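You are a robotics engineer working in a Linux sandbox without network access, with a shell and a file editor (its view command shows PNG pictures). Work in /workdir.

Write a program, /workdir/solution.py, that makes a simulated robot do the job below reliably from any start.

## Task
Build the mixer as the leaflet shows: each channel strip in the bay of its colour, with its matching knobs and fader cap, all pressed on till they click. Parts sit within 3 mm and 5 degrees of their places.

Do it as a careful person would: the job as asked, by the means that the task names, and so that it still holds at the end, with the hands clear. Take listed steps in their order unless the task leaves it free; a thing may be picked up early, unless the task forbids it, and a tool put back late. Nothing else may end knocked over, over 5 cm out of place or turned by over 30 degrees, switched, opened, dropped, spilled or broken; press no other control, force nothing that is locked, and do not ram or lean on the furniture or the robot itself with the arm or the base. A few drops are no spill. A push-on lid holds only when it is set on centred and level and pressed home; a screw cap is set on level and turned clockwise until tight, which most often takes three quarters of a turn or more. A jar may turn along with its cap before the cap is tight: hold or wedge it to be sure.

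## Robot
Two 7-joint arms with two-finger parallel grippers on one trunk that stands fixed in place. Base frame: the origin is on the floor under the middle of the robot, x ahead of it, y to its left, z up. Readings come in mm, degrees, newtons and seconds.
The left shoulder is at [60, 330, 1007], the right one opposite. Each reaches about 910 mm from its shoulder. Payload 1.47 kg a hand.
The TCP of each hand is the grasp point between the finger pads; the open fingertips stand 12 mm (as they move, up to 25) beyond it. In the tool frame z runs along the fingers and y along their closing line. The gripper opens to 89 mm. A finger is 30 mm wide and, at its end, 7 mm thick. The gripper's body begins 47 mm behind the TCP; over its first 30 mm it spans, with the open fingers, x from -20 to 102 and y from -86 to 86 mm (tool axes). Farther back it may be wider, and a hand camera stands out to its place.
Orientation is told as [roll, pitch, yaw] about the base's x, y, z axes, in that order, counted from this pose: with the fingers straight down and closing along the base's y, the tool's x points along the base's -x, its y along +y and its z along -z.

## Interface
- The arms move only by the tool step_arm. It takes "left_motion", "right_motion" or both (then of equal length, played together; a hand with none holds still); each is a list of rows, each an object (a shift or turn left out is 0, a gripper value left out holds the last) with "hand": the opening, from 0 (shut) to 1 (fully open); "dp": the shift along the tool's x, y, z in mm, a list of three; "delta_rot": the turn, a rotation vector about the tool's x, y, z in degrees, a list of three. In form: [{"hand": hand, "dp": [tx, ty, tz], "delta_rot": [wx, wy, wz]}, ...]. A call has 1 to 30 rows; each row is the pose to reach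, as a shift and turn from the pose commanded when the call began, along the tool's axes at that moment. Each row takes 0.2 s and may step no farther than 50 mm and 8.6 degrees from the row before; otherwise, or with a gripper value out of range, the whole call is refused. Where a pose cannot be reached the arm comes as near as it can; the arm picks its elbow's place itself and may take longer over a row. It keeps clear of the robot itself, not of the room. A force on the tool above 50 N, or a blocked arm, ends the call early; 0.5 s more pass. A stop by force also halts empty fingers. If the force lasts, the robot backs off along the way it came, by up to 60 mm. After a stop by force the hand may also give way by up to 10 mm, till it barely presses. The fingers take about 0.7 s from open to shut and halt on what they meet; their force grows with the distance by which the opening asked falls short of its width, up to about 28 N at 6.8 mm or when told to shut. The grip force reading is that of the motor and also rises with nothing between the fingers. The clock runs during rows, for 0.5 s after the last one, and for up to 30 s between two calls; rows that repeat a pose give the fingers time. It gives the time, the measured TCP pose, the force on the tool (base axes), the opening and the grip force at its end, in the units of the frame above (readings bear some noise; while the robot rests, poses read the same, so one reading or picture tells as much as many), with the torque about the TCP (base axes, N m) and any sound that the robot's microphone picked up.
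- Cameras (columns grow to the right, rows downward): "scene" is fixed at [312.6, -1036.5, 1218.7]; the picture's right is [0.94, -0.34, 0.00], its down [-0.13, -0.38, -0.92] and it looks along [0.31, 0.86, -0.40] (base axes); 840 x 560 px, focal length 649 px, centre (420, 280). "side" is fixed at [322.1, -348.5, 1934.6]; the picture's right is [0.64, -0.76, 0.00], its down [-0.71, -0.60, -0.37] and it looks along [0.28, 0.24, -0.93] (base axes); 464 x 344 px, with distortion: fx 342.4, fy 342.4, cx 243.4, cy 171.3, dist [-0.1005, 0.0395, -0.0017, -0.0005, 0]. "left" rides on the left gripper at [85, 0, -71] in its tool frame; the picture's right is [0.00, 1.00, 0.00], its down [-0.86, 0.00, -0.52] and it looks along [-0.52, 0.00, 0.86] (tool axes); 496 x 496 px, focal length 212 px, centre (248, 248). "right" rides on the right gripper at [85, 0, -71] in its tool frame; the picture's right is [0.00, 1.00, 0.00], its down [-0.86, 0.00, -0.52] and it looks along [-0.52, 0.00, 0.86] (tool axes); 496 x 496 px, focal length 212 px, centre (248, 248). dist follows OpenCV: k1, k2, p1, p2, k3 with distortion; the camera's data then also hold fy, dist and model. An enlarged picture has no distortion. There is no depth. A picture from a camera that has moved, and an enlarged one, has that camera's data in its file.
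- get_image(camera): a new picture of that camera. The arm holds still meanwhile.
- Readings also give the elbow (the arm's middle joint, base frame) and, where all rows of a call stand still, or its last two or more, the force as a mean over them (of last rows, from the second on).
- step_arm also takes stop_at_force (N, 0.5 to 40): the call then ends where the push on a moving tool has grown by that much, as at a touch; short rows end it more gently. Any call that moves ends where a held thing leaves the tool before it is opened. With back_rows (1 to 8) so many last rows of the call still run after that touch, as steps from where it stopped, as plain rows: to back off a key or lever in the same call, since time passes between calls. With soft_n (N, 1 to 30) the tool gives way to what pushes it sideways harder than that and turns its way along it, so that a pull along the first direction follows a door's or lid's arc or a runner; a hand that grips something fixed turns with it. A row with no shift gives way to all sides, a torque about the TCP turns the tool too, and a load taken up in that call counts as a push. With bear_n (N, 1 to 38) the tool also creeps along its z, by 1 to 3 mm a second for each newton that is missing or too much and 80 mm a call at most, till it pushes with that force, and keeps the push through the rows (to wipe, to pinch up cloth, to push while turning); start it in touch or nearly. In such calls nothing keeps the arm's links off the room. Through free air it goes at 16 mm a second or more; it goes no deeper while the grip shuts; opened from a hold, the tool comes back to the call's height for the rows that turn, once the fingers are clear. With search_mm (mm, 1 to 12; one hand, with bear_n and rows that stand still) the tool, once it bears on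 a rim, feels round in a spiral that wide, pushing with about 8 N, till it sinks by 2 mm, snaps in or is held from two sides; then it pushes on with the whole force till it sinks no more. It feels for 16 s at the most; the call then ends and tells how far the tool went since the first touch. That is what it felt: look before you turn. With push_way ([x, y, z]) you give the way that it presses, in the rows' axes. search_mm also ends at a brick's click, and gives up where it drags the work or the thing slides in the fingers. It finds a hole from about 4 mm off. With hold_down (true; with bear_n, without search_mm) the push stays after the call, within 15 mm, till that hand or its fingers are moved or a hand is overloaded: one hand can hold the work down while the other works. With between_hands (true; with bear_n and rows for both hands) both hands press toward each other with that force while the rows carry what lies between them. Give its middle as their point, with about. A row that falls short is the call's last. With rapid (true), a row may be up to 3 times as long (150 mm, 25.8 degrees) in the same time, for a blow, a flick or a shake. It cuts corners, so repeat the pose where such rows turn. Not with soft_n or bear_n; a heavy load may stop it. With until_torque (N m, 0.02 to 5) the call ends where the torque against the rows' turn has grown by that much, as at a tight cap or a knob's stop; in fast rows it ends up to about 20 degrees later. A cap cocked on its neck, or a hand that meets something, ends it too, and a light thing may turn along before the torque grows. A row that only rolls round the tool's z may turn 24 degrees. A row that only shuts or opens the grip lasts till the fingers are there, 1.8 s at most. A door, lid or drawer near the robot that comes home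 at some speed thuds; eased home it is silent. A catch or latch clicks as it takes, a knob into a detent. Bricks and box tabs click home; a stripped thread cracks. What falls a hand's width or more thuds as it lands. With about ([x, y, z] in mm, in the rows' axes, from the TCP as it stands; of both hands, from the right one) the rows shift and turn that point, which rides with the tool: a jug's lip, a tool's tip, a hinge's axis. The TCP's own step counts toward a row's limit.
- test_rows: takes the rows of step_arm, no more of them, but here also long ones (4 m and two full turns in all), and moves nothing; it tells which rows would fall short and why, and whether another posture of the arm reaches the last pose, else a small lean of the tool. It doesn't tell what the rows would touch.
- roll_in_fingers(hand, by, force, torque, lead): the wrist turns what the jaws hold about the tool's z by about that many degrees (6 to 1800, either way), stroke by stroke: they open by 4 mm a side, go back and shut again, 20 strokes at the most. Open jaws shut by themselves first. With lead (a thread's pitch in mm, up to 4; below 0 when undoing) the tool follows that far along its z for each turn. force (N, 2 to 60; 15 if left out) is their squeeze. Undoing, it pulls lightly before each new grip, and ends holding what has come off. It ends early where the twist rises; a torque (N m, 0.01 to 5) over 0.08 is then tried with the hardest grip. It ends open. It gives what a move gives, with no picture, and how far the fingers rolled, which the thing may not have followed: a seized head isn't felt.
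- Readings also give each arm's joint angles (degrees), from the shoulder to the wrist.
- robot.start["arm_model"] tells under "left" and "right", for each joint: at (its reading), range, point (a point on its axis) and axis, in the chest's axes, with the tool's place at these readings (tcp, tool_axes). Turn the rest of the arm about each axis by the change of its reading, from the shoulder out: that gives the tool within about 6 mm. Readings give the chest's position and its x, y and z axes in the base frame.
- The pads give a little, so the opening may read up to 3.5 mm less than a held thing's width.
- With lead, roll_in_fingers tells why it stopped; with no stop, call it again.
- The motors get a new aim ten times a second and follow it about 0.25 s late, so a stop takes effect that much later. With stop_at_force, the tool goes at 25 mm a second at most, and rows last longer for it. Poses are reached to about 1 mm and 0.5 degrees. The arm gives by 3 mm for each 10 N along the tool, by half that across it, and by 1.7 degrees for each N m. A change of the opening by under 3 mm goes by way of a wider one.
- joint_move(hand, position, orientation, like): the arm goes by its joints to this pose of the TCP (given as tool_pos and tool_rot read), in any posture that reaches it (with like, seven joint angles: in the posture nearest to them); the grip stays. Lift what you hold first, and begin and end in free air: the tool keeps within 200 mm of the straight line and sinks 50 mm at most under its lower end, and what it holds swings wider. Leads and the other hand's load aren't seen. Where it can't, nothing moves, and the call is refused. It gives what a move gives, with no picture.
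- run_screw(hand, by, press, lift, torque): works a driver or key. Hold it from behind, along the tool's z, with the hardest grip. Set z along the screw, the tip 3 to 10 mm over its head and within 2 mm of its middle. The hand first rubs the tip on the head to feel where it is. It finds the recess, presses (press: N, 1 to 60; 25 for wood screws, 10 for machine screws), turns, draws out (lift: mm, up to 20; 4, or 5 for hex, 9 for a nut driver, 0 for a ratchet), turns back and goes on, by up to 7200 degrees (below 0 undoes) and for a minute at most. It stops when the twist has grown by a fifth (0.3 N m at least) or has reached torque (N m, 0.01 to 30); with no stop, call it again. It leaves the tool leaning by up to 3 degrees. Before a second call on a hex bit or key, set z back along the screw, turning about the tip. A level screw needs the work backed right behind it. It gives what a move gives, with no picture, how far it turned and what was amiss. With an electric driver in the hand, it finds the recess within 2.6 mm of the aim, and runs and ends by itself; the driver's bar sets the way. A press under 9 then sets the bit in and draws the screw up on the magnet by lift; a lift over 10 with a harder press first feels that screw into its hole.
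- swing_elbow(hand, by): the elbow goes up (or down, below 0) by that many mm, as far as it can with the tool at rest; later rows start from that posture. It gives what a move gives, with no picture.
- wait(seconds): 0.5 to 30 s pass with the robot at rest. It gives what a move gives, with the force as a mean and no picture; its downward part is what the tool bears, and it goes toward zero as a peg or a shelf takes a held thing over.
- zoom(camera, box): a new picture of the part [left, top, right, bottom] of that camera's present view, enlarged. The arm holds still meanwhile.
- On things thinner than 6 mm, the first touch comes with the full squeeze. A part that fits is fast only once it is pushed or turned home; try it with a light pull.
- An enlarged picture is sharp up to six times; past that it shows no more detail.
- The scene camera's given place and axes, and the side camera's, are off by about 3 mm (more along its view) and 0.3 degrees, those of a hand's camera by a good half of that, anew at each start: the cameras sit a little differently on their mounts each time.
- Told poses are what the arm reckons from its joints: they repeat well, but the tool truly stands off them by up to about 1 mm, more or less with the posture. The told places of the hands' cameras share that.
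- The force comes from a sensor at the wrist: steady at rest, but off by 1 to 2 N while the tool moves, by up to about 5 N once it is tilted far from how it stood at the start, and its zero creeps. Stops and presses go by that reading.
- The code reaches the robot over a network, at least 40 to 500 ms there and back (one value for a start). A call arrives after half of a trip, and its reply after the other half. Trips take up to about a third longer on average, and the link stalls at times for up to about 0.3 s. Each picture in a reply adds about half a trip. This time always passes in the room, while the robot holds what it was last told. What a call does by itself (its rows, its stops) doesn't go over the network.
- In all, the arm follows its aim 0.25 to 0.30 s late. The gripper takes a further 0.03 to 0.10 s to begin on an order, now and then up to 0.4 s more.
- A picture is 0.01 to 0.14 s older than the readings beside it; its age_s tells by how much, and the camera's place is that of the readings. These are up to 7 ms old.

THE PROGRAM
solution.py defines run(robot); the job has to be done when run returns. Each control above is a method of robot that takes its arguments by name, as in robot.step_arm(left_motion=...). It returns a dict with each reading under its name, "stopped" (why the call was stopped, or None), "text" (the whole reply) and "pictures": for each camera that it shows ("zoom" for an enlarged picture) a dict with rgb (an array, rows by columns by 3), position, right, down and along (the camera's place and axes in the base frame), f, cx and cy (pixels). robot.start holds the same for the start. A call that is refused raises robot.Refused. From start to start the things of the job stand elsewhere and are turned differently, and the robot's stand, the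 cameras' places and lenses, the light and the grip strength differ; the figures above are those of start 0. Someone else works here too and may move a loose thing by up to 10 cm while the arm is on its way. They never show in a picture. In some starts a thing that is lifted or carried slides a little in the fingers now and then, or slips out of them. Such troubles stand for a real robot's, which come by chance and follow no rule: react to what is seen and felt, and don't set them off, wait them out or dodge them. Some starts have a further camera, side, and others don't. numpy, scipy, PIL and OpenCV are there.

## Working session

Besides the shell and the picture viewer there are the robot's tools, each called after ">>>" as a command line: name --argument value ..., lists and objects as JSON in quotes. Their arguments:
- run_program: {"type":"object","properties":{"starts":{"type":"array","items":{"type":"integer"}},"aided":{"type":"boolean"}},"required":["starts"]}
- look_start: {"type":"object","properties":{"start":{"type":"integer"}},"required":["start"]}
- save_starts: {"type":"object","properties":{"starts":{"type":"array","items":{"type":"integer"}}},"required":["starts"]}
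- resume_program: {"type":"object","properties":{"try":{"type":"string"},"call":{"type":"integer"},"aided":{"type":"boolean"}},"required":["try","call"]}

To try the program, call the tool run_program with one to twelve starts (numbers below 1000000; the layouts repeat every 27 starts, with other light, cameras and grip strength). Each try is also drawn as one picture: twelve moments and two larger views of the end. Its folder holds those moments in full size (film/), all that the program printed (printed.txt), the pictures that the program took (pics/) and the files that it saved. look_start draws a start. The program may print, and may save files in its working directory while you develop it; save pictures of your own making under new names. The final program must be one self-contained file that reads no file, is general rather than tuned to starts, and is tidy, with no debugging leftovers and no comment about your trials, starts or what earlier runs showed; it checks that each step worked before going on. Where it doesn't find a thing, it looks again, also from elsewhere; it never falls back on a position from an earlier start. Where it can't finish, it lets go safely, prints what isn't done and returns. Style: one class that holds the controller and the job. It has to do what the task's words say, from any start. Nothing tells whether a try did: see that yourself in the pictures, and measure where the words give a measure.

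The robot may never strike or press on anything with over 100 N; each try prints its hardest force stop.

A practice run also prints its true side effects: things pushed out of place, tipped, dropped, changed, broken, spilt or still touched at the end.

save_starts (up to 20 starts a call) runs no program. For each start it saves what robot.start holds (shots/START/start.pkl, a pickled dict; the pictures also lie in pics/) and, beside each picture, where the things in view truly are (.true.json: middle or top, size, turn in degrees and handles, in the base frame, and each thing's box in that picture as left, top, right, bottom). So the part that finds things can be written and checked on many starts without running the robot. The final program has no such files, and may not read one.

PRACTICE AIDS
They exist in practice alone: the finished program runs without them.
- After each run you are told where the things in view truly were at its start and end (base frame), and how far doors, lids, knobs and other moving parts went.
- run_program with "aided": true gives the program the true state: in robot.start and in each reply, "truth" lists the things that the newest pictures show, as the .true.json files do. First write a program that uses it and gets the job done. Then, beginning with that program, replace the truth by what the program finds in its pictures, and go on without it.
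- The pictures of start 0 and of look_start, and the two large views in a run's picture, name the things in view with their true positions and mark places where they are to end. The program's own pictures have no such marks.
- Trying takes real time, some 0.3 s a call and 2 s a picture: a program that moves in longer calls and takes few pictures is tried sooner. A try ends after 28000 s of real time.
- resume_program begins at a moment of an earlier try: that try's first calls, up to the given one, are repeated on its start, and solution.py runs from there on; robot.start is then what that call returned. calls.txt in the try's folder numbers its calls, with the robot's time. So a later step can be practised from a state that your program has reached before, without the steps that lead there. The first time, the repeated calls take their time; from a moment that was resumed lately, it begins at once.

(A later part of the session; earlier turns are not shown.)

View /workdir/my/scene_0.png

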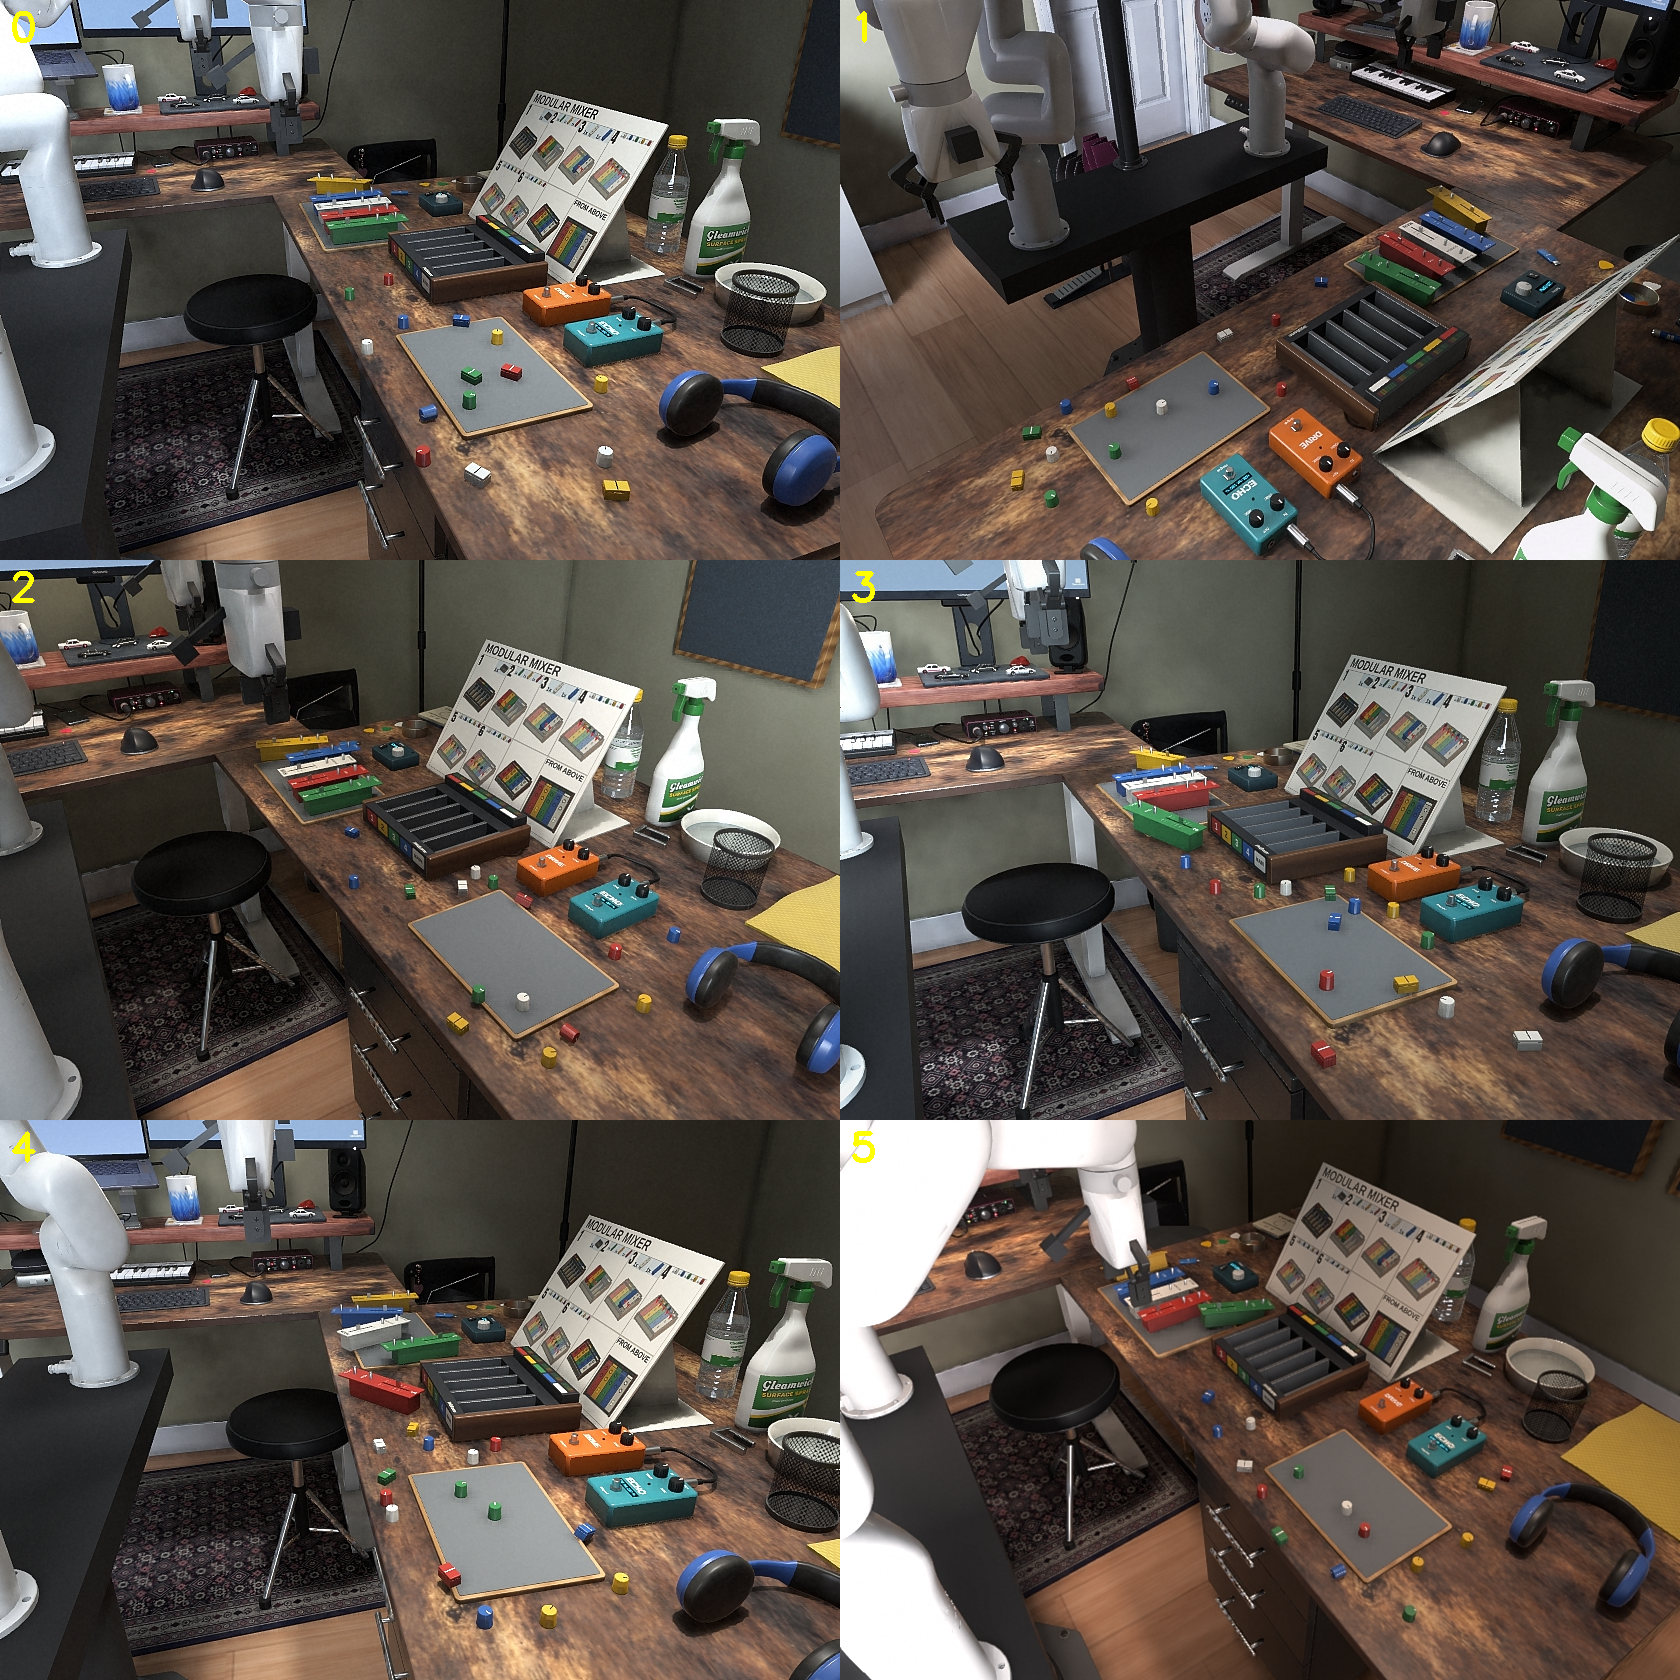

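View /workdir/my/scene_6.png

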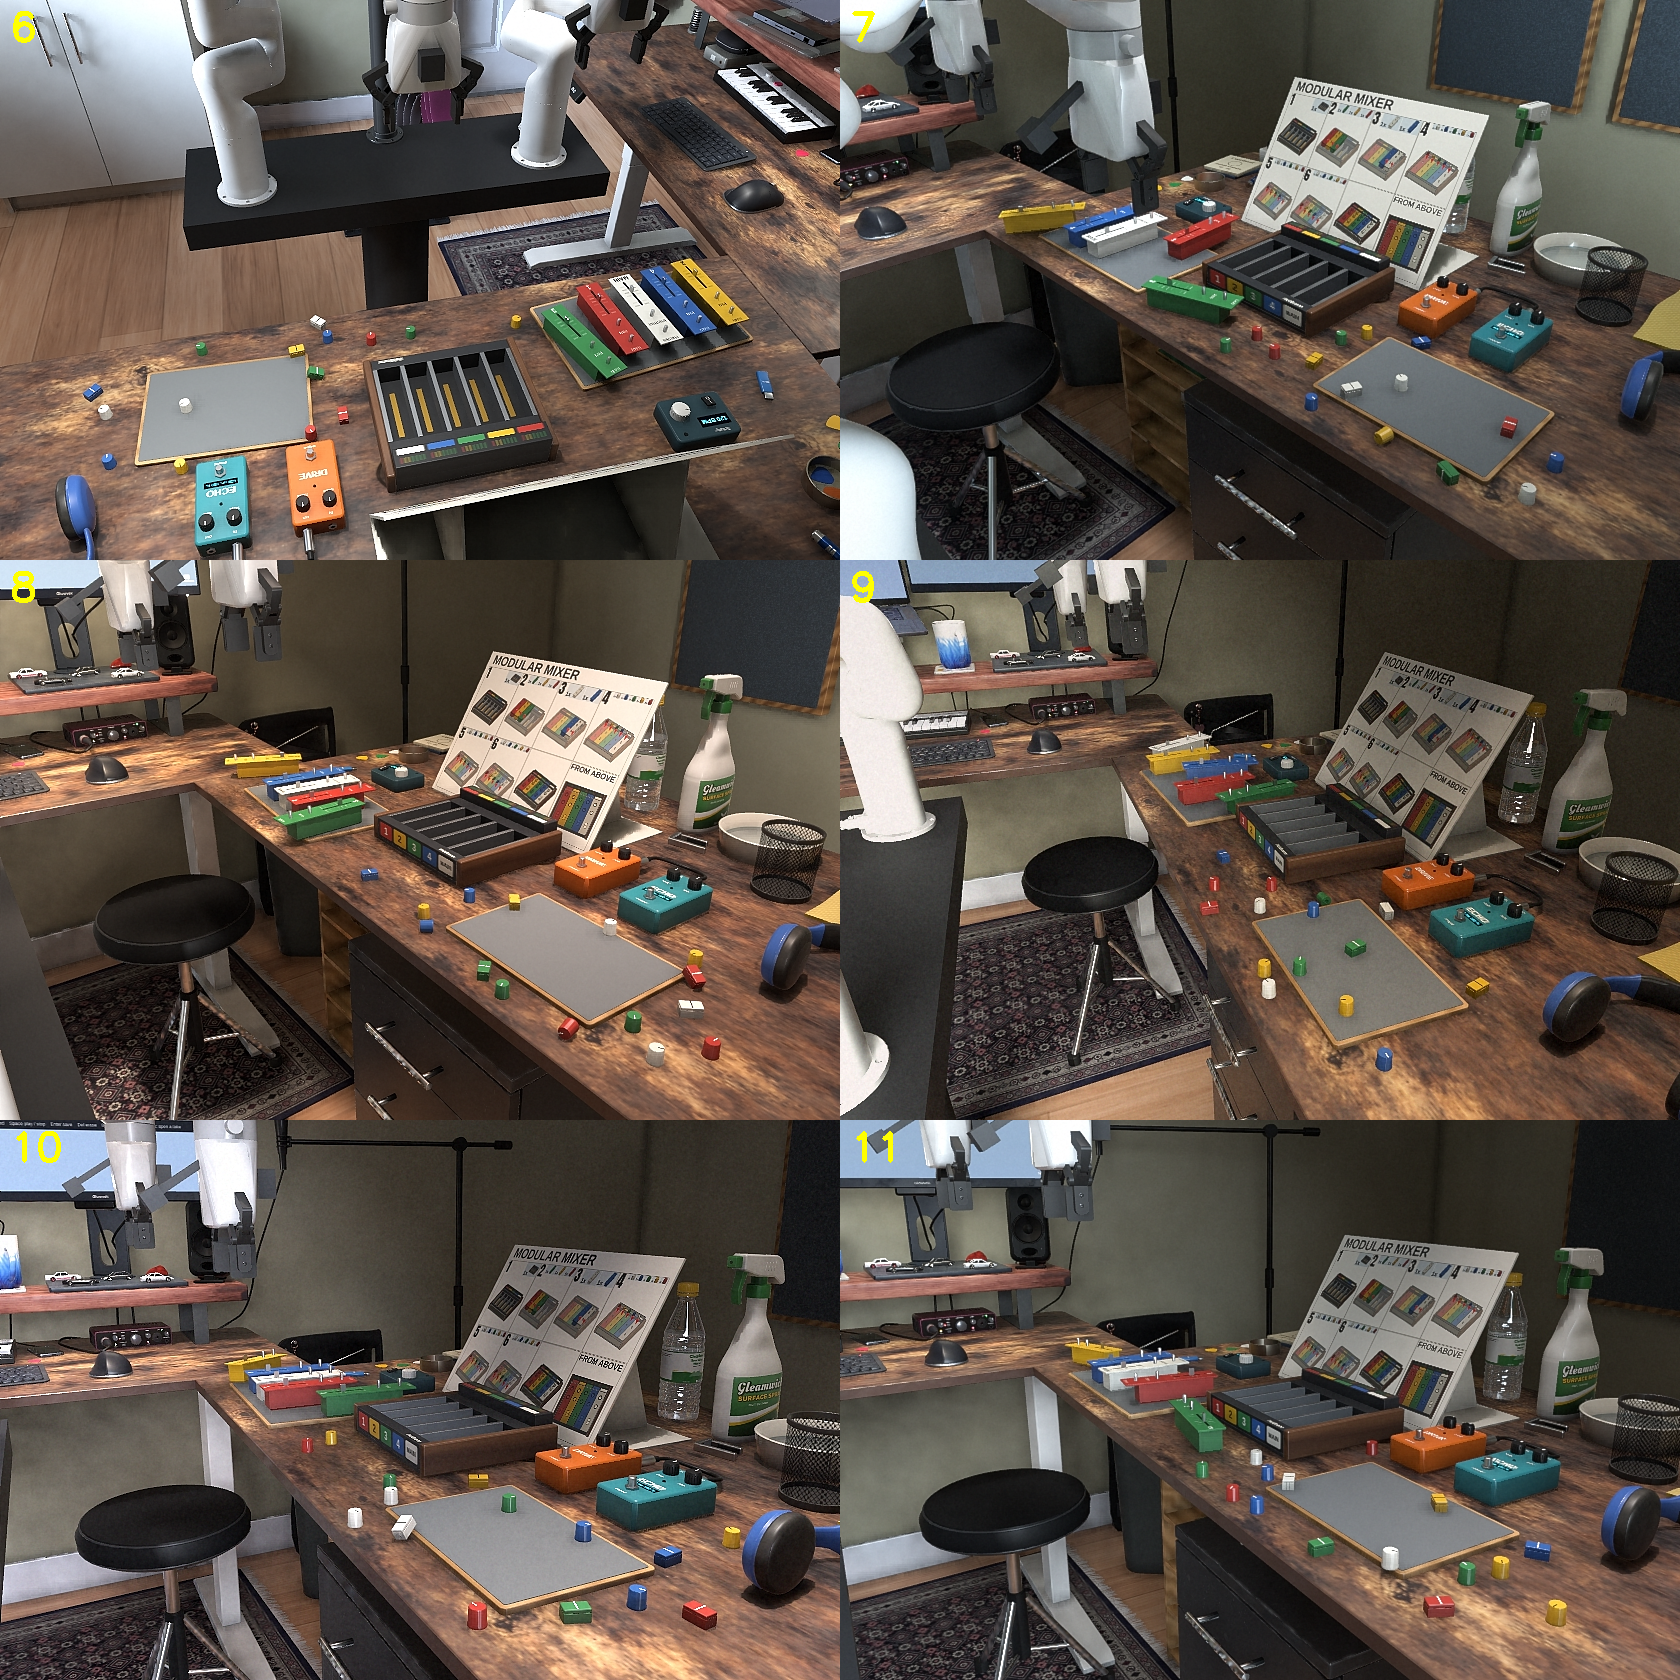

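```bash
cd /workdir; cat > solution.py <<'E'
import numpy as np, cv2, pickle
def run(robot):
    print([m for m in dir(robot) if not m.startswith('_')])
    print(robot.start.get('truth'))
    r=robot.zoom(camera='scene', box=[465,80,675,290])
    print(r['text']); print({k:{a:(b if a!='rgb' else b.shape) for a,b in v.items()} for k,v in r['pictures'].items()})
    print(r.keys())
    robot.zoom(camera='scene', box=[300,160,420,260])
    robot.zoom(camera='scene', box=[380,200,560,310])
    robot.zoom(camera='scene', box=[400,380,500,490])
    robot.zoom(camera='right', box=[160,270,300,410])
    r=robot.zoom(camera='left', box=[160,240,290,340])
    print({k:{a:(b if a!='rgb' else b.shape) for a,b in v.items()} for k,v in r['pictures'].items()})
    r=robot.step_arm(right_motion=[{'dp':[0,0,5]}])
    print(r['text']); print(r.keys(), r['pictures'].keys())
    r=robot.test_rows(right_motion=[{'dp':[-600,0,200]}])
    print(r)
    r=robot.wait(seconds=0.5)
    print(r)
E
```

```text
(no output)
```

>>> run_program --starts '[0]' --aided true

```text
start 0: the program ran to its end; ended at 5 s after 9 calls; force stops 0; side effects: none; picture: runs/004_start0/film.png
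truly, at the start (base frame, mm): channel strip middle [629.0, 207.0, 793.0], turned -91.0 degrees; mixer knob middle [503.0, -516.0, 768.0], turned 104.0 degrees; mixer knob middle [606.0, -62.0, 768.0], turned -47.0 degrees; fader cap middle [662.0, -409.0, 774.0], turned 37.0 degrees; channel strip middle [652.0, 479.0, 789.0], turned 47.0 degrees; mixer knob middle [684.0, -323.0, 776.0], turned -26.0 degrees; mixer knob middle [759.0, -465.0, 768.0], turned 16.0 degrees; fader cap middle [665.0, -629.0, 766.0], turned -114.0 degrees; channel strip middle [628.0, 144.0, 793.0], turned -91.0 degrees; mixer knob middle [586.0, -449.0, 776.0], turned -137.0 degrees; mixer knob middle [529.0, -95.0, 768.0], turned -107.0 degrees; fader cap middle [611.0, -399.0, 774.0], turned 25.0 degrees; channel strip middle [632.0, 333.0, 793.0], turned -91.0 degrees; mixer knob middle [535.0, -445.0, 768.0], turned -86.0 degrees; mixer knob middle [580.0, -219.0, 768.0], turned 140.0 degrees; fader cap middle [658.0, -257.0, 774.0], turned -122.0 degrees
truly, at the end (base frame, mm): channel strip middle [629.0, 207.0, 793.0], turned -91.0 degrees; mixer knob middle [503.0, -516.0, 768.0], turned 104.0 degrees; mixer knob middle [606.0, -62.0, 768.0], turned -47.0 degrees; fader cap middle [662.0, -409.0, 774.0], turned 37.0 degrees; channel strip middle [652.0, 479.0, 789.0], turned 47.0 degrees; mixer knob middle [684.0, -323.0, 776.0], turned -26.0 degrees; mixer knob middle [759.0, -465.0, 768.0], turned 16.0 degrees; fader cap middle [665.0, -629.0, 766.0], turned -114.0 degrees; channel strip middle [628.0, 144.0, 793.0], turned -91.0 degrees; mixer knob middle [586.0, -449.0, 776.0], turned -137.0 degrees; mixer knob middle [529.0, -95.0, 768.0], turned -107.0 degrees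; fader cap middle [611.0, -399.0, 774.0], turned 25.0 degrees; channel strip middle [632.0, 333.0, 793.0], turned -91.0 degrees; mixer knob middle [535.0, -445.0, 768.0], turned -86.0 degrees; mixer knob middle [580.0, -219.0, 768.0], turned 140.0 degrees; fader cap middle [658.0, -257.0, 774.0], turned -122.0 degrees
ght_joint angles': [25.5, 7.1, 13.8, 99.9, -1.8, 73.2, -140.4], 'right_elbow': [133.0, -281.0, 1291.0], 'chest position': [0.0, -0.1, 1006.8], 'chest axes': [[1.0, 0.0, 0.0], [0.0, 1.0, 0.0], [0.0, 0.0, 1.0]], 'truth': [{'name': 'channel strip', 'centre': [629.0, 207.0, 793.0], 'size': [41.0, 160.0, 50.0], 'yaw': -91.0, 'tilt': 0, 'foot_top_z': [768.0, 818.0]}, {'name': 'mixer knob', 'centre': [503.0, -516.0, 768.0], 'size': [16.0, 16.0, 17.0], 'yaw': 104.0, 'tilt': 0, 'foot_top_z': [760.0, 777.0]}, {'name': 'mixer knob', 'centre': [606.0, -62.0, 768.0], 'size': [16.0, 16.0, 17.0], 'yaw': -47.0, 'tilt': 0, 'foot_top_z': [760.0, 777.0]}, {'name': 'fader cap', 'centre': [662.0, -409.0, 774.0], 'size': [14.0, 24.0, 13.0], 'yaw': 37.0, 'tilt': 0, 'foot_top_z': [768.0, 781.0]}, {'name': 'channel strip', 'centre': [652.0, 479.0, 789.0], 'size': [41.0, 160.0, 50.0], 'yaw': 47.0, 'tilt': 5, 'foot_top_z': [758.0, 820.0]}, {'name': 'mixer knob', 'centre': [684.0, -323.0, 776.0], 'size': [16.0, 16.0, 17.0], 'yaw': -26.0, 'tilt': 0, 'foot_top_z': [768.0, 785.0]}, {'name': 'mixer knob', 'centre': [759.0, -465.0, 768.0], 'size': [16.0, 16.0, 17.0], 'yaw': 16.0, 'tilt': 0, 'foot_top_z': [760.0, 777.0]}, {'name': 'fader cap', 'centre': [665.0, -629.0, 766.0], 'size': [14.0, 24.0, 13.0], 'yaw': -114.0, 'tilt': 0, 'foot_top_z': [760.0, 773.0]}, {'name': 'channel strip', 'centre': [628.0, 144.0, 793.0], 'size': [41.0, 160.0, 50.0], 'yaw': -91.0, 'tilt': 0, 'foot_top_z': [768.0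, 818.0]}, {'name': 'mixer knob', 'centre': [586.0, -449.0, 776.0], 'size': [16.0, 16.0, 17.0], 'yaw': -137.0, 'tilt': 0, 'foot_top_z': [768.0, 785.0]}, {'name': 'mixer knob', 'centre': [529.0, -95.0, 768.0], 'size': [16.0, 16.0, 17.0], 'yaw': -107.0, 'tilt': 0, 'foot_top_z': [760.0, 777.0]}, {'name': 'fader cap', 'centre': [611.0, -399.0, 774.0], 'size': [14.0, 24.0, 13.0], 'yaw': 25.0, 'tilt': 0, 'foot_top_z': [768.0, 781.0]}, {'name': 'channel strip', 'centre': [632.0, 333.0, 793.0], 'size': [41.0, 160.0, 50.0], 'yaw': -91.0, 'tilt': 0, 'foot_top_z': [768.0, 818.0]}, {'name': 'mixer knob', 'centre': [535.0, -445.0, 768.0], 'size': [16.0, 16.0, 17.0], 'yaw': -86.0, 'tilt': 89, 'foot_top_z': [757.0, 778.0]}, {'name': 'mixer knob', 'centre': [580.0, -219.0, 768.0], 'size': [16.0, 16.0, 17.0], 'yaw': 140.0, 'tilt': 0, 'foot_top_z': [760.0, 777.0]}, {'name': 'fader cap', 'centre': [658.0, -257.0, 774.0], 'size': [14.0, 24.0, 13.0], 'yaw': -122.0, 'tilt': 0, 'foot_top_z': [768.0, 781.0]}], 'pictures': {}}
```

```bash
cd /workdir/runs/004_start0; ls -R . ; cut -c1-1500 printed.txt; cat calls.txt
```

```text
.:
calls.txt
film
film.png
pics
printed.txt
solution.py

./film:
00_0s.png
01_0s.png
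02_0s.png
03_5s.png
04_5s.png
05_5s.png
06_5s.png
07_5s.png
08_5s.png
09_5s.png
10_5s.png
11_5s.png

./pics:
000_left.json
000_left.png
000_right.json
000_right.png
000_scene.json
000_scene.png
000_side.json
000_side.png
001_zoom.json
001_zoom.png
002_zoom.json
002_zoom.png
003_zoom.json
003_zoom.png
004_zoom.json
004_zoom.png
005_zoom.json
005_zoom.png
006_zoom.json
006_zoom.png
['Refused', 'start']
[{'name': 'channel strip', 'centre': [629.0, 207.0, 793.0], 'size': [41.0, 160.0, 50.0], 'yaw': -91.0, 'tilt': 0, 'foot_top_z': [768.0, 818.0]}, {'name': 'mixer knob', 'centre': [503.0, -516.0, 768.0], 'size': [16.0, 16.0, 17.0], 'yaw': 104.0, 'tilt': 0, 'foot_top_z': [760.0, 777.0]}, {'name': 'mixer knob', 'centre': [606.0, -62.0, 768.0], 'size': [16.0, 16.0, 17.0], 'yaw': -47.0, 'tilt': 0, 'foot_top_z': [760.0, 777.0]}, {'name': 'fader cap', 'centre': [662.0, -409.0, 774.0], 'size': [14.0, 24.0, 13.0], 'yaw': 37.0, 'tilt': 0, 'foot_top_z': [768.0, 781.0]}, {'name': 'channel strip', 'centre': [652.0, 479.0, 789.0], 'size': [41.0, 160.0, 50.0], 'yaw': 47.0, 'tilt': 5, 'foot_top_z': [758.0, 820.0]}, {'name': 'mixer knob', 'centre': [684.0, -323.0, 776.0], 'size': [16.0, 16.0, 17.0], 'yaw': -26.0, 'tilt': 0, 'foot_top_z': [768.0, 785.0]}, {'name': 'mixer knob', 'centre': [759.0, -465.0, 768.0], 'size': [16.0, 16.0, 17.0], 'yaw': 16.0, 'tilt': 0, 'foot_top_z': [760.0, 777.0]}, {'name': 'fader cap', 'centre': [665.0, -629.0, 766.0], 'size': [14.0, 24.0, 13.0], 'yaw': -114.0, 'tilt': 0, 'foot_top_z': [760.0, 773.0]}, {'name': 'channel strip', 'centre': [628.0, 144.0, 793.0], 'size': [41.0, 160.0, 50.0], 'yaw': -91.0, 'tilt': 0, 'foot_top_z': [768.0, 818.0]}, {'name': 'mixer knob', 'centre': [586.0, -449.0, 776.0], 'size': [16.0, 16.0, 17.0], 'yaw': -137.0, 'tilt': 0, 'foot_top_z':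 [768.0, 785.0]}, {'name': 'mixer knob', 'centre': [529.0, -95.0, 768.0], 'size': [16.0, 16.0, 17.0], 
2.67 times; it has an f, cx and cy of its own
{'zoom': {'position': array([  312.6, -1036.5,  1218.7]), 'right': array([ 0.9415, -0.337 ,  0.    ]), 'down': array([-0.1345, -0.3757, -0.9169]), 'along': array([ 0.309 ,  0.8633, -0.399 ]), 'f': 1730.3, 'cx': 20.0, 'cy': 533.3, 'age_s': 0.092, 'rgb': (560, 840, 3)}}
dict_keys(['stopped', 'text', '2.67 times; it has an f, cx and cy of its own', 'truth', 'pictures'])
{'zoom': {'position': array([ 277.3,  287. , 1164. ]), 'right': array([-0.0022,  1.    , -0.0021]), 'down': array([0.8554, 0.003 , 0.5179]), 'along': array([ 5.179e-01, -6.000e-04, -8.554e-01]), 'f': 808.9, 'cx': 335.8, 'cy': 87.8, 'age_s': 0.114, 'rgb': (496, 496, 3)}}
t: 3.5
left_tool_pos: [362.6, 287.8, 1093.6]
left_tool_rot: [0.0, 0.0, 0.1]
left_wrist_force: [0.1, -0.1, -0.2]
left_wrist_torque: [0.02, 0.02, 0.0]
left_gripper_width: 88.8
left_grip_force: 0.1
left_joint angles: [70.7, -48.6, -37.8, 124.2, -27.6, 96.8, -139.9]
left_elbow: [27.1, 521.9, 1232.0]
right_tool_pos: [462.6, -11.4, 1019.3]
right_tool_rot: [-0.1, 0.0, 0.0]
right_wrist_force: [0.2, -0.2, 0.0]
right_wrist_torque: [0.04, 0.04, 0.0]
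right_gripper_width: 88.8
right_grip_force: 0.0
right_joint angles: [25.5, 7.1, 13.8, 99.9, -1.8, 73.2, -140.4]
right_elbow: [133.0, -281.0, 1291.0]
right joints allow a turn about the tool's z of: [310.0, -30.0]
chest position: [0.0, -0.1, 1006.8]
chest axes: [[1.0, 0.0, 0.0], [0.0, 1.0, 0.0], [0.0, 0.0, 1.0]]
dict_keys(['stopped', 'text', 't', 'left_tool_pos', 'left_tool_rot', 'left_wrist_force', 'left_wrist_torque', 'left_gripper_width', 'left_grip_force', 'left_joint angles', 'left_elbow', 'right_tool_pos', 'right_tool_rot', 'right_wrist_force', 'right_wrist_torque', 'right_gripper_width', 'right_grip_force', 'right_joint angles', 'right_elbow', "right joints allow a turn about the tool's z of", 'chest position', 'chest axes', 'truth', 'pictures']) dict_keys([])
{'stopped': None, 'text': 'right hand would fall short: row 1 (row 1: the arm is stretched; short by 402.0 mm and 0.0 degrees; no clear posture reaches the last pose from here)', 'right hand would fall short': 'row 1 (row 1: the arm is stretched; short by 402.0 mm and 0.0 degrees; no clear posture reaches the last pose from here)', 'truth': [{'name': 'channel strip', 'centre': [629.0, 207.0, 793.0], 'size': [41.0, 160.0, 50.0], 'yaw': -91.0, 'tilt': 0, 'foot_top_z': [768.0, 818.0]}, {'name': 'mixer knob', 'centre': [503.0, -516.0, 768.0], 'size': [16.0, 16.0, 17.0], 'yaw': 104.0, 'tilt': 0, 'foot_top_z': [760.0, 777.0]}, {'name': 'mixer knob', 'centre': [606.0, -62.0, 768.0], 'size': [16.0, 16.0, 17.0], 'yaw': -47.0, 'tilt': 0, 'foot_top_z': [760.0, 777.0]}, {'name': 'fader cap', 'centre': [662.0, -409.0, 774.0], 'size': [14.0, 24.0, 13.0], 'yaw': 37.0, 'tilt': 0, 'foot_top_z': [768.0, 781.0]}, {'name': 'channel strip', 'centre': [652.0, 479.0, 789.0], 'size': [41.0, 160.0, 50.0], 'yaw': 47.0, 'tilt': 5, 'foot_top_z':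 [758.0, 820.0]}, {'name': 'mixer knob', 'centre': [684.0, -323.0, 776.0], 'size': [16.0, 16.0, 17.0], 'yaw': -26.0, 'tilt': 0, 'foot_top_z': [768.0, 785.0]}, {'name': 'mixer knob', 'centre': [759.0, -465.0, 768.0], 'size': [16.0, 16.0, 17.0], 'yaw': 16.0, 'tilt': 0, 'foot_top_z': [760.0, 777.0]}, {'name': 'fader cap', 'centre': [665.0, -629.0, 766.0], 'size': [14.0, 24.0, 13.0], 'yaw': -114.0, 'tilt': 0, 'foot_top_z': [760.0, 773.0]}, {'name': 'channel strip', '
{'stopped': None, 'text': 't: 5.0\nleft_tool_pos: [362.6, 287.8, 1093.6]\nleft_tool_rot: [0.0, 0.0, 0.1]\nleft_wrist_force: [0.0, 0.0, -0.1]\nleft_mean force: [0.11, 0.15, -0.17]\nleft_wrist_torque: [0.0, -0.01, 0.0]\nleft_gripper_width: 88.8\nleft_grip_force: 0.1\nleft_joint angles: [70.7, -48.6, -37.8, 124.2, -27.6, 96.8, -139.9]\nleft_elbow: [27.1, 521.9, 1232.0]\nright_tool_pos: [462.6, -11.3, 1019.7]\nright_tool_rot: [0.0, 0.0, 0.0]\nright_wrist_force: [0.2, -0.3, -0.1]\nright_mean force: [0.14, -0.25, -0.08]\nright_wrist_torque: [0.05, 0.03, 0.0]\nright_gripper_width: 88.8\nright_grip_force: 0.1\nright_joint angles: [25.5, 7.1, 13.8, 99.9, -1.8, 73.2, -140.4]\nright_elbow: [133.0, -281.0, 1291.0]\nchest position: [0.0, -0.1, 1006.8]\nchest axes: [[1.0, 0.0, 0.0], [0.0, 1.0, 0.0], [0.0, 0.0, 1.0]]', 't': 5.0, 'left_tool_pos': [362.6, 287.8, 1093.6], 'left_tool_rot': [0.0, 0.0, 0.1], 'left_wrist_force': [0.0, 0.0, -0.1], 'left_mean force': [0.11, 0.15, -0.17], 'left_wrist_torque': [0.0, -0.01, 0.0], 'left_gripper_width': 88.8, 'left_grip_force': 0.1, 'left_joint angles': [70.7, -48.6, -37.8, 124.2, -27.6, 96.8, -139.9], 'left_elbow': [27.1, 521.9, 1232.0], 'right_tool_pos': [462.6, -11.3, 1019.7], 'right_tool_rot': [0.0, 0.0, 0.0], 'right_wrist_force': [0.2, -0.3, -0.1], 'right_mean force': [0.14, -0.25, -0.08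], 'right_wrist_torque': [0.05, 0.03, 0.0], 'right_gripper_width': 88.8, 'right_grip_force': 0.1, 'right_joint angles': [25.5, 7.1, 13.8, 99.9, -1.8, 73.2, -140.4], 
1 0.2 s zoom
2 0.6 s zoom
3 1.0 s zoom
4 1.5 s zoom
5 1.9 s zoom
6 2.4 s zoom
7 3.5 s step_arm
8 3.8 s test_rows
9 5.0 s wait
```

View /workdir/runs/004_start0/pics/001_zoom.png

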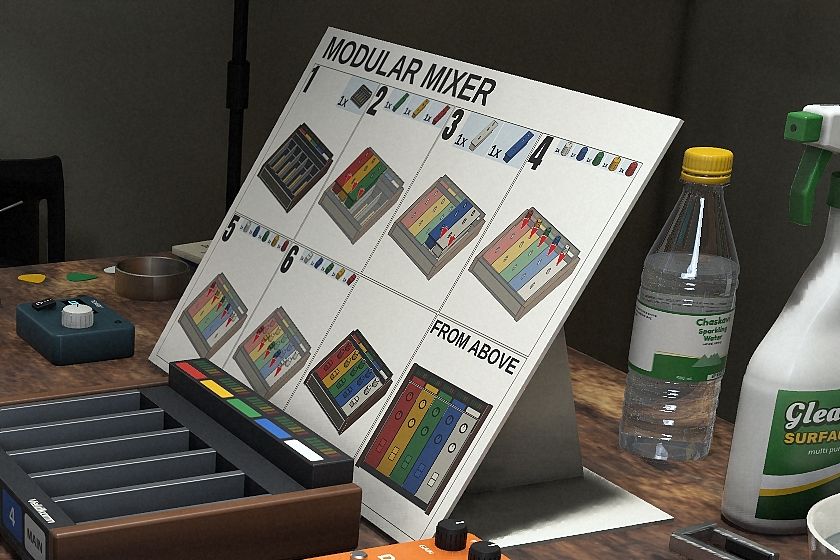

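View /workdir/runs/004_start0/pics/002_zoom.png

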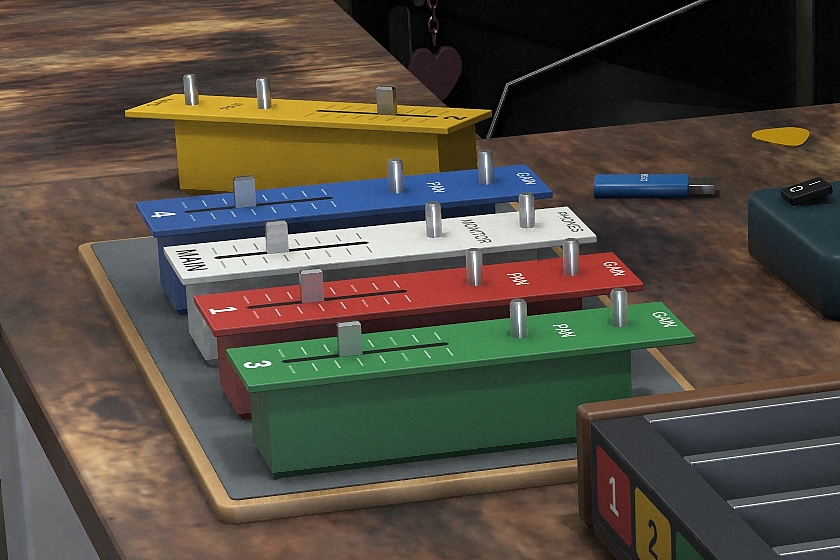

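View /workdir/runs/004_start0/pics/003_zoom.png

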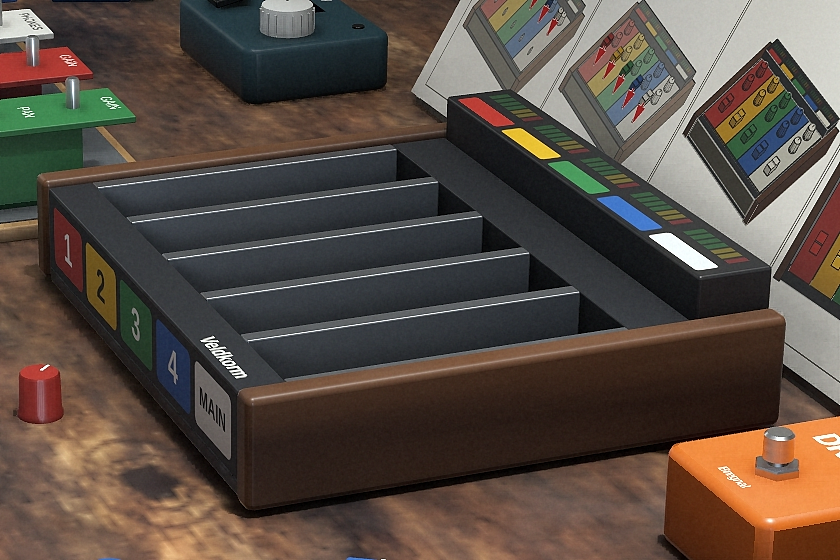

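View /workdir/runs/004_start0/pics/004_zoom.png

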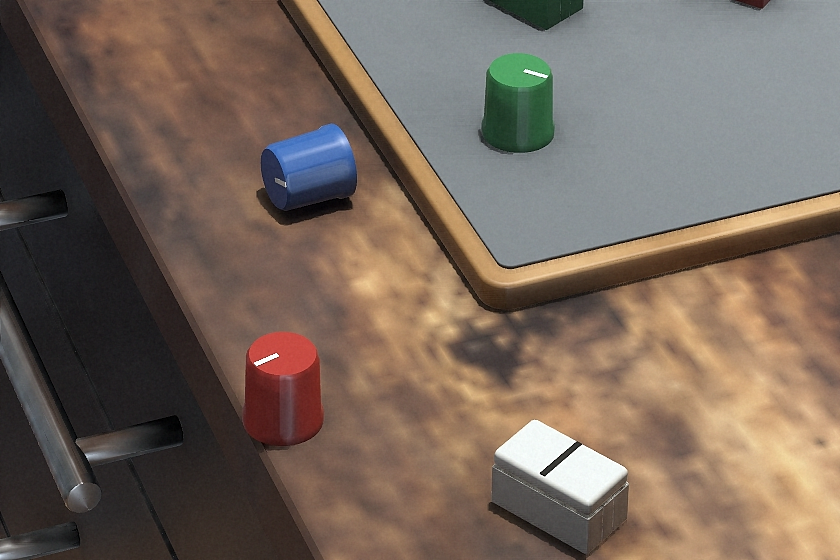

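View /workdir/runs/004_start0/pics/005_zoom.png

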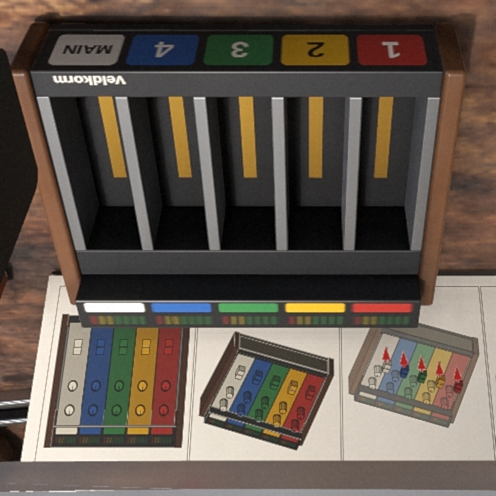

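View /workdir/runs/004_start0/pics/006_zoom.png

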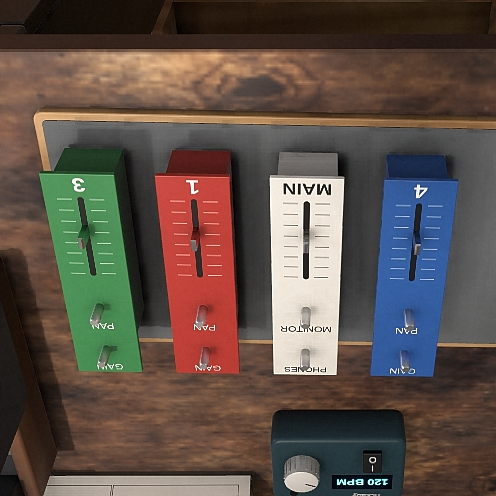

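```bash
cd /workdir
cat > my/base.py <<'E'
import numpy as np, cv2, pickle
from scipy.spatial.transform import Rotation as Rot
R0=np.diag([-1.,1.,-1.])
def rot(v): return Rot.from_rotvec(np.radians(v)).as_matrix()
def rotvec(R): return np.degrees(Rot.from_matrix(R).as_rotvec())
def from_rpy(a): return Rot.from_euler('xyz',a,degrees=True).as_matrix()@R0
def to_rpy(R): return Rot.from_matrix(R@R0).as_euler('xyz',degrees=True)
def aim(heading,tilt):
    h,t=np.radians([heading,tilt])
    z=np.array([np.cos(h)*np.sin(t),np.sin(h)*np.sin(t),-np.cos(t)])
    x=np.array([np.cos(h)*np.cos(t),np.sin(h)*np.cos(t),np.sin(t)])
    return np.column_stack([x,np.cross(z,x),z])
def rodr(a,ang):
    K=np.array([[0,-a[2],a[1]],[a[2],0,-a[0]],[-a[1],a[0],0]])
    return np.eye(3)+np.sin(ang)*K+(1-np.cos(ang))*K@K
class Kin:
    def __init__(s,m,chest):
        s.at=np.array(m['at']); s.rng=np.array(m['range']); s.pt=np.array(m['point'])+chest
        s.ax=np.array(m['axis']); s.ax/=np.linalg.norm(s.ax,axis=1)[:,None]
        s.tcp=np.array(m['tcp'])+chest; s.R=Rot.from_matrix(np.array(m['tool_axes']).T).as_matrix()
    def fk(s,q):
        R=np.eye(3); t=np.zeros(3); P=[];A=[]
        for i in range(7):
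            P.append(R@s.pt[i]+t); A.append(R@s.ax[i])
            Ri=rodr(s.ax[i],np.radians(q[i]-s.at[i]))
            t=t+R@(s.pt[i]-Ri@s.pt[i]); R=R@Ri
        return R@s.tcp+t,R@s.R,np.array(P),np.array(A)
    def ik(s,p,R,q0,it=80):
        q=np.array(q0,float)
        for _ in range(it):
            pp,RR,P,A=s.fk(q)
            e=np.r_[p-pp,200*np.radians(rotvec(R@RR.T))]
            if np.linalg.norm(e)<0.2: break
            J=np.vstack([np.cross(A,pp-P).T,200*A.T])
            dq=np.degrees(J.T@np.linalg.solve(J@J.T+100*np.eye(6),e))
            q=np.clip(q+dq*min(1,15/np.abs(dq).max()),s.rng[:,0]+2,s.rng[:,1]-2)
        return q,np.linalg.norm(e)
class B:
    def __init__(s,robot):
        s.r=robot; s.st=dict(robot.start)
        s.kin={h:Kin(robot.start['arm_model'][h],np.array(robot.start['chest position'])) for h in('left','right')} if 'arm_model' in robot.start else None
        s.n=0
    def call(s,name,**k):
        r=getattr(s.r,name)(**k); s.n+=1
        s.st.update({a:b for a,b in r.items()})
        if r.get('stopped'): print(s.n,'STOP',r['stopped'])
        ex=[l for l in r['text'].split('\n') if not l.startswith(('t:','left_','right_','chest','left joints','right joints')) and 'times; it has' not in l]
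        if ex: print(s.n,'TEXT',ex)
        return r
    def pose(s,h): return np.array(s.st[h+'_tool_pos']),from_rpy(s.st[h+'_tool_rot'])
    def info(s,h,tag=''):
        print(s.n,tag,'t',s.st['t'],'p',s.st[h+'_tool_pos'],'r',s.st[h+'_tool_rot'],'F',s.st[h+'_wrist_force'],'w',s.st[h+'_gripper_width'],s.st[h+'_grip_force'],'q',s.st[h+'_joint angles'])
    def move(s,h,p=None,R=None,grip=None,step=40,turn=8,hold=0,**k):
        while True:
            p0,Ra=s.pose(h)
            p1=p0 if p is None else np.array(p,float); R1=Ra if R is None else R
            d=Ra.T@(p1-p0); w=rotvec(Ra.T@R1)
            n=int(max(1,np.ceil(np.linalg.norm(d)/step),np.ceil(np.linalg.norm(w)/turn)))
            m=min(n,30-hold)
            rows=[{'dp':list(map(float,d*i/n)),'delta_rot':list(map(float,w*i/n))} for i in range(1,m+1)]
            rows+=[dict(rows[-1]) for _ in range(hold)]
            if grip is not None:
                for r in rows: r['hand']=float(np.clip(grip/88.8,0,1))
            r=s.call('step_arm',**{h+'_motion':rows},**k)
            if m==n or r['stopped']: return r
    def jmove(s,h,p,R):
        p=np.array(p,float); sh=s.kin[h].pt[0]; az=np.degrees(np.arctan2(p[1]-sh[1],p[0]-sh[0]))
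        q,e=s.kin[h].ik(p,R,[az*s.kin[h].ax[0][2],10,0,90,0,60,0])
        print('jmove',q.round(),e)
        return s.call('joint_move',hand=h,position=list(map(float,p)),orientation=list(map(float,to_rpy(R))),like=list(map(float,q)))
    def img(s,c): return s.call('get_image',camera=c)['pictures'][c]
    def zoom(s,c,box): return s.call('zoom',camera=c,box=[int(b) for b in box])['pictures']['zoom']
    def zoomat(s,h,P,half):
        p,R=s.pose(h); c=R.T@(np.array(P)-p)-[85,0,-71]
        al=np.array([-.5175,0,.8557]); dn=np.array([-.8557,0,-.5175])
        u=248+212*c[1]/(c@al); v=248+212*(c@dn)/(c@al); r=max(41,212*half/(c@al)); r=min(r,247)
        u=np.clip(u,r,496-r); v=np.clip(v,r,496-r)
        return s.zoom(h,[u-r,v-r,u+r,v+r])
    def camat(s,h,C,R,**k):
        return s.move(h,np.array(C)-R@[85,0,-71],R,**k)
E
cat > my/e1.py <<'E'
def run(robot):
    b=B(robot)
    # leaflet
    b.move('right',[560,-50,1010],from_rpy([0,-30,0])); b.info('right')
    b.img('right')
    b.zoomat('right',[920,-50,920],200)
    b.zoomat('right',[900,-170,850],70)
    b.move('right',[460,-100,1050],from_rpy([0,0,0])); b.info('right')
    b.jmove('right',[560,-330,1020],aim(0,31)); b.info('right')
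    b.img('right')
    b.jmove('left',[560,300,1020],aim(0,31)); b.info('left')
    b.img('left'); b.img('scene')
    b.camat('right',[735,-50,1000],aim(0,40)); b.info('right')
    b.img('right')
    b.zoomat('right',[740,-50,795],130)
    b.camat('right',[640,-120,960],aim(0,60)); b.info('right')
    b.zoomat('right',[740,-50,795],130)
    b.camat('right',[560,-330,1100],aim(0,31)); b.info('right')
    b.camat('left',[630,240,980],aim(0,31)); b.info('left')
    b.zoomat('left',[629,207,800],90)
    b.zoomat('left',[590,207,800],30)
    b.zoomat('left',[680,207,800],30)
    b.camat('left',[560,300,1100],aim(0,31)); b.info('left')
    b.camat('right',[600,-445,900],aim(0,25)); b.info('right')
    b.img('right')
    b.zoomat('right',[611,-399,774],20)
E
cat my/base.py my/e1.py > solution.py
```

```text
(no output)
```

>>> run_program --starts '[0]'

```text
start 0: the program ran to its end; ended at 29 s after 24 calls; force stops 0; side effects: none; picture: runs/005_start0/film.png
truly, at the start (base frame, mm): channel strip middle [629.0, 207.0, 793.0], turned -91.0 degrees; mixer knob middle [503.0, -516.0, 768.0], turned 104.0 degrees; mixer knob middle [606.0, -62.0, 768.0], turned -47.0 degrees; fader cap middle [662.0, -409.0, 774.0], turned 37.0 degrees; channel strip middle [652.0, 479.0, 789.0], turned 47.0 degrees; mixer knob middle [684.0, -323.0, 776.0], turned -26.0 degrees; mixer knob middle [759.0, -465.0, 768.0], turned 16.0 degrees; fader cap middle [665.0, -629.0, 766.0], turned -114.0 degrees; channel strip middle [628.0, 144.0, 793.0], turned -91.0 degrees; mixer knob middle [586.0, -449.0, 776.0], turned -137.0 degrees; mixer knob middle [529.0, -95.0, 768.0], turned -107.0 degrees; fader cap middle [611.0, -399.0, 774.0], turned 25.0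 degrees; channel strip middle [632.0, 333.0, 793.0], turned -91.0 degrees; mixer knob middle [535.0, -445.0, 768.0], turned -86.0 degrees; mixer knob middle [580.0, -219.0, 768.0], turned 140.0 degrees; fader cap middle [658.0, -257.0, 774.0], turned -122.0 degrees
truly, at the end (base frame, mm): channel strip middle [629.0, 207.0, 793.0], turned -91.0 degrees; mixer knob middle [503.0, -516.0, 768.0], turned 104.0 degrees; mixer knob middle [606.0, -62.0, 768.0], turned -47.0 degrees; fader cap middle [662.0, -409.0, 774.0], turned 37.0 degrees; channel strip middle [652.0, 479.0, 789.0], turned 47.0 degrees; mixer knob middle [684.0, -323.0, 776.0], turned -26.0 degrees; mixer knob middle [759.0, -465.0, 768.0], turned 16.0 degrees; fader cap middle [665.0, -629.0, 766.0], turned -114.0 degrees; channel strip middle [628.0, 144.0, 793.0], turned -91.0 degrees; mixer knob middle [586.0, -449.0, 776.0], turned -137.0 degrees; mixer knob middle [529.0, -95.0, 768.0], turned -107.0 degrees; fader cap middle [611.0, -399.0, 774.0], turned 25.0 degrees; channel strip middle [632.0, 333.0, 793.0], turned -91.0 degrees; mixer knob middle [535.0, -445.0, 768.0], turned -86.0 degrees; fader cap middle [658.0, -257.0, 774.0], turned -122.0 degrees; channel strip middle [631.0, 270.0, 793.0], turned -91.0 degrees
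1  t 1.5 p [559.5, -49.7, 1010.1] r [0.0, -29.7, -0.1] F [-0.2, -0.5, -0.2] w 88.8 0.0 q [23.4, 2.4, 10.3, 116.4, -26.7, 38.9, -128.7]
2 TEXT ['taken']
5  t 4.6 p [459.9, -100.5, 1049.3] r [-0.1, -0.3, 0.2] F [0.2, -0.1, -0.8] w 88.8 0.1 q [21.5, -3.8, 8.2, 107.6, 0.4, 75.9, -150.6]
jmove [  0. -15.  -0. 136.  -0.  28.   0.] 0.03927530434933234
6  t 8.6 p [559.8, -330.4, 1020.3] r [-0.1, 31.1, -180.0] F [0.2, -0.3, -0.3] w 88.8 0.0 q [-1.6, -15.1, 1.5, 136.3, 1.0, 27.7, -0.8]
7 TEXT ['taken']
jmove [  3. -15.   1. 136.  -4.  28.   7.] 0.09550878529560641
8  t 12.8 p [559.7, 299.7, 1019.7] r [-0.1, 31.0, 179.8] F [-0.1, 0.1, 0.4] w 88.8 0.0 q [4.4, -14.8, -0.5, 136.0, -4.4, 28.0, 7.0]
9 TEXT ['taken']
10 TEXT ['taken']
11  t 16.5 p [715.3, -48.6, 889.5] r [0.0, 39.7, 180.0] F [0.0, -0.3, -0.8] w 88.8 0.1 q [19.7, 34.2, 5.2, 95.4, -54.6, 21.5, 69.8]
12 TEXT ['taken']
14  t 18.8 p [658.8, -121.4, 851.5] r [-0.5, 60.4, 179.6] F [0.1, -0.5, -0.6] w 88.8 0.0 q [36.8, 26.9, -16.0, 114.1, -136.1, 22.6, 156.5]
16  t 21.6 p [524.6, -329.7, 997.3] r [0.2, 30.8, -179.8] F [0.3, -0.7, -0.4] w 88.8 0.0 q [47.5, -28.9, -46.0, 142.5, -40.3, 32.2, 29.2]
17  t 23.4 p [594.5, 240.1, 874.7] r [-0.1, 31.2, -179.6] F [0.1, 0.0, -0.8] w 88.8 0.0 q [5.9, 8.7, 0.5, 135.3, -37.0, 6.2, 42.6]
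21  t 26.4 p [523.7, 300.3, 996.2] r [0.1, 30.9, 179.9] F [0.6, 0.1, -0.6] w 88.8 0.0 q [3.9, -20.4, 0.1, 145.0, -4.5, 24.6, 7.4]
22  t 28.4 p [553.8, -443.1, 799.5] r [-0.4, 25.2, -179.8] F [0.2, 0.2, -1.0] w 88.8 0.2 q [121.2, -21.6, -142.8, 138.0, -43.1, 2.3, 16.4]
23 TEXT ['taken']
```

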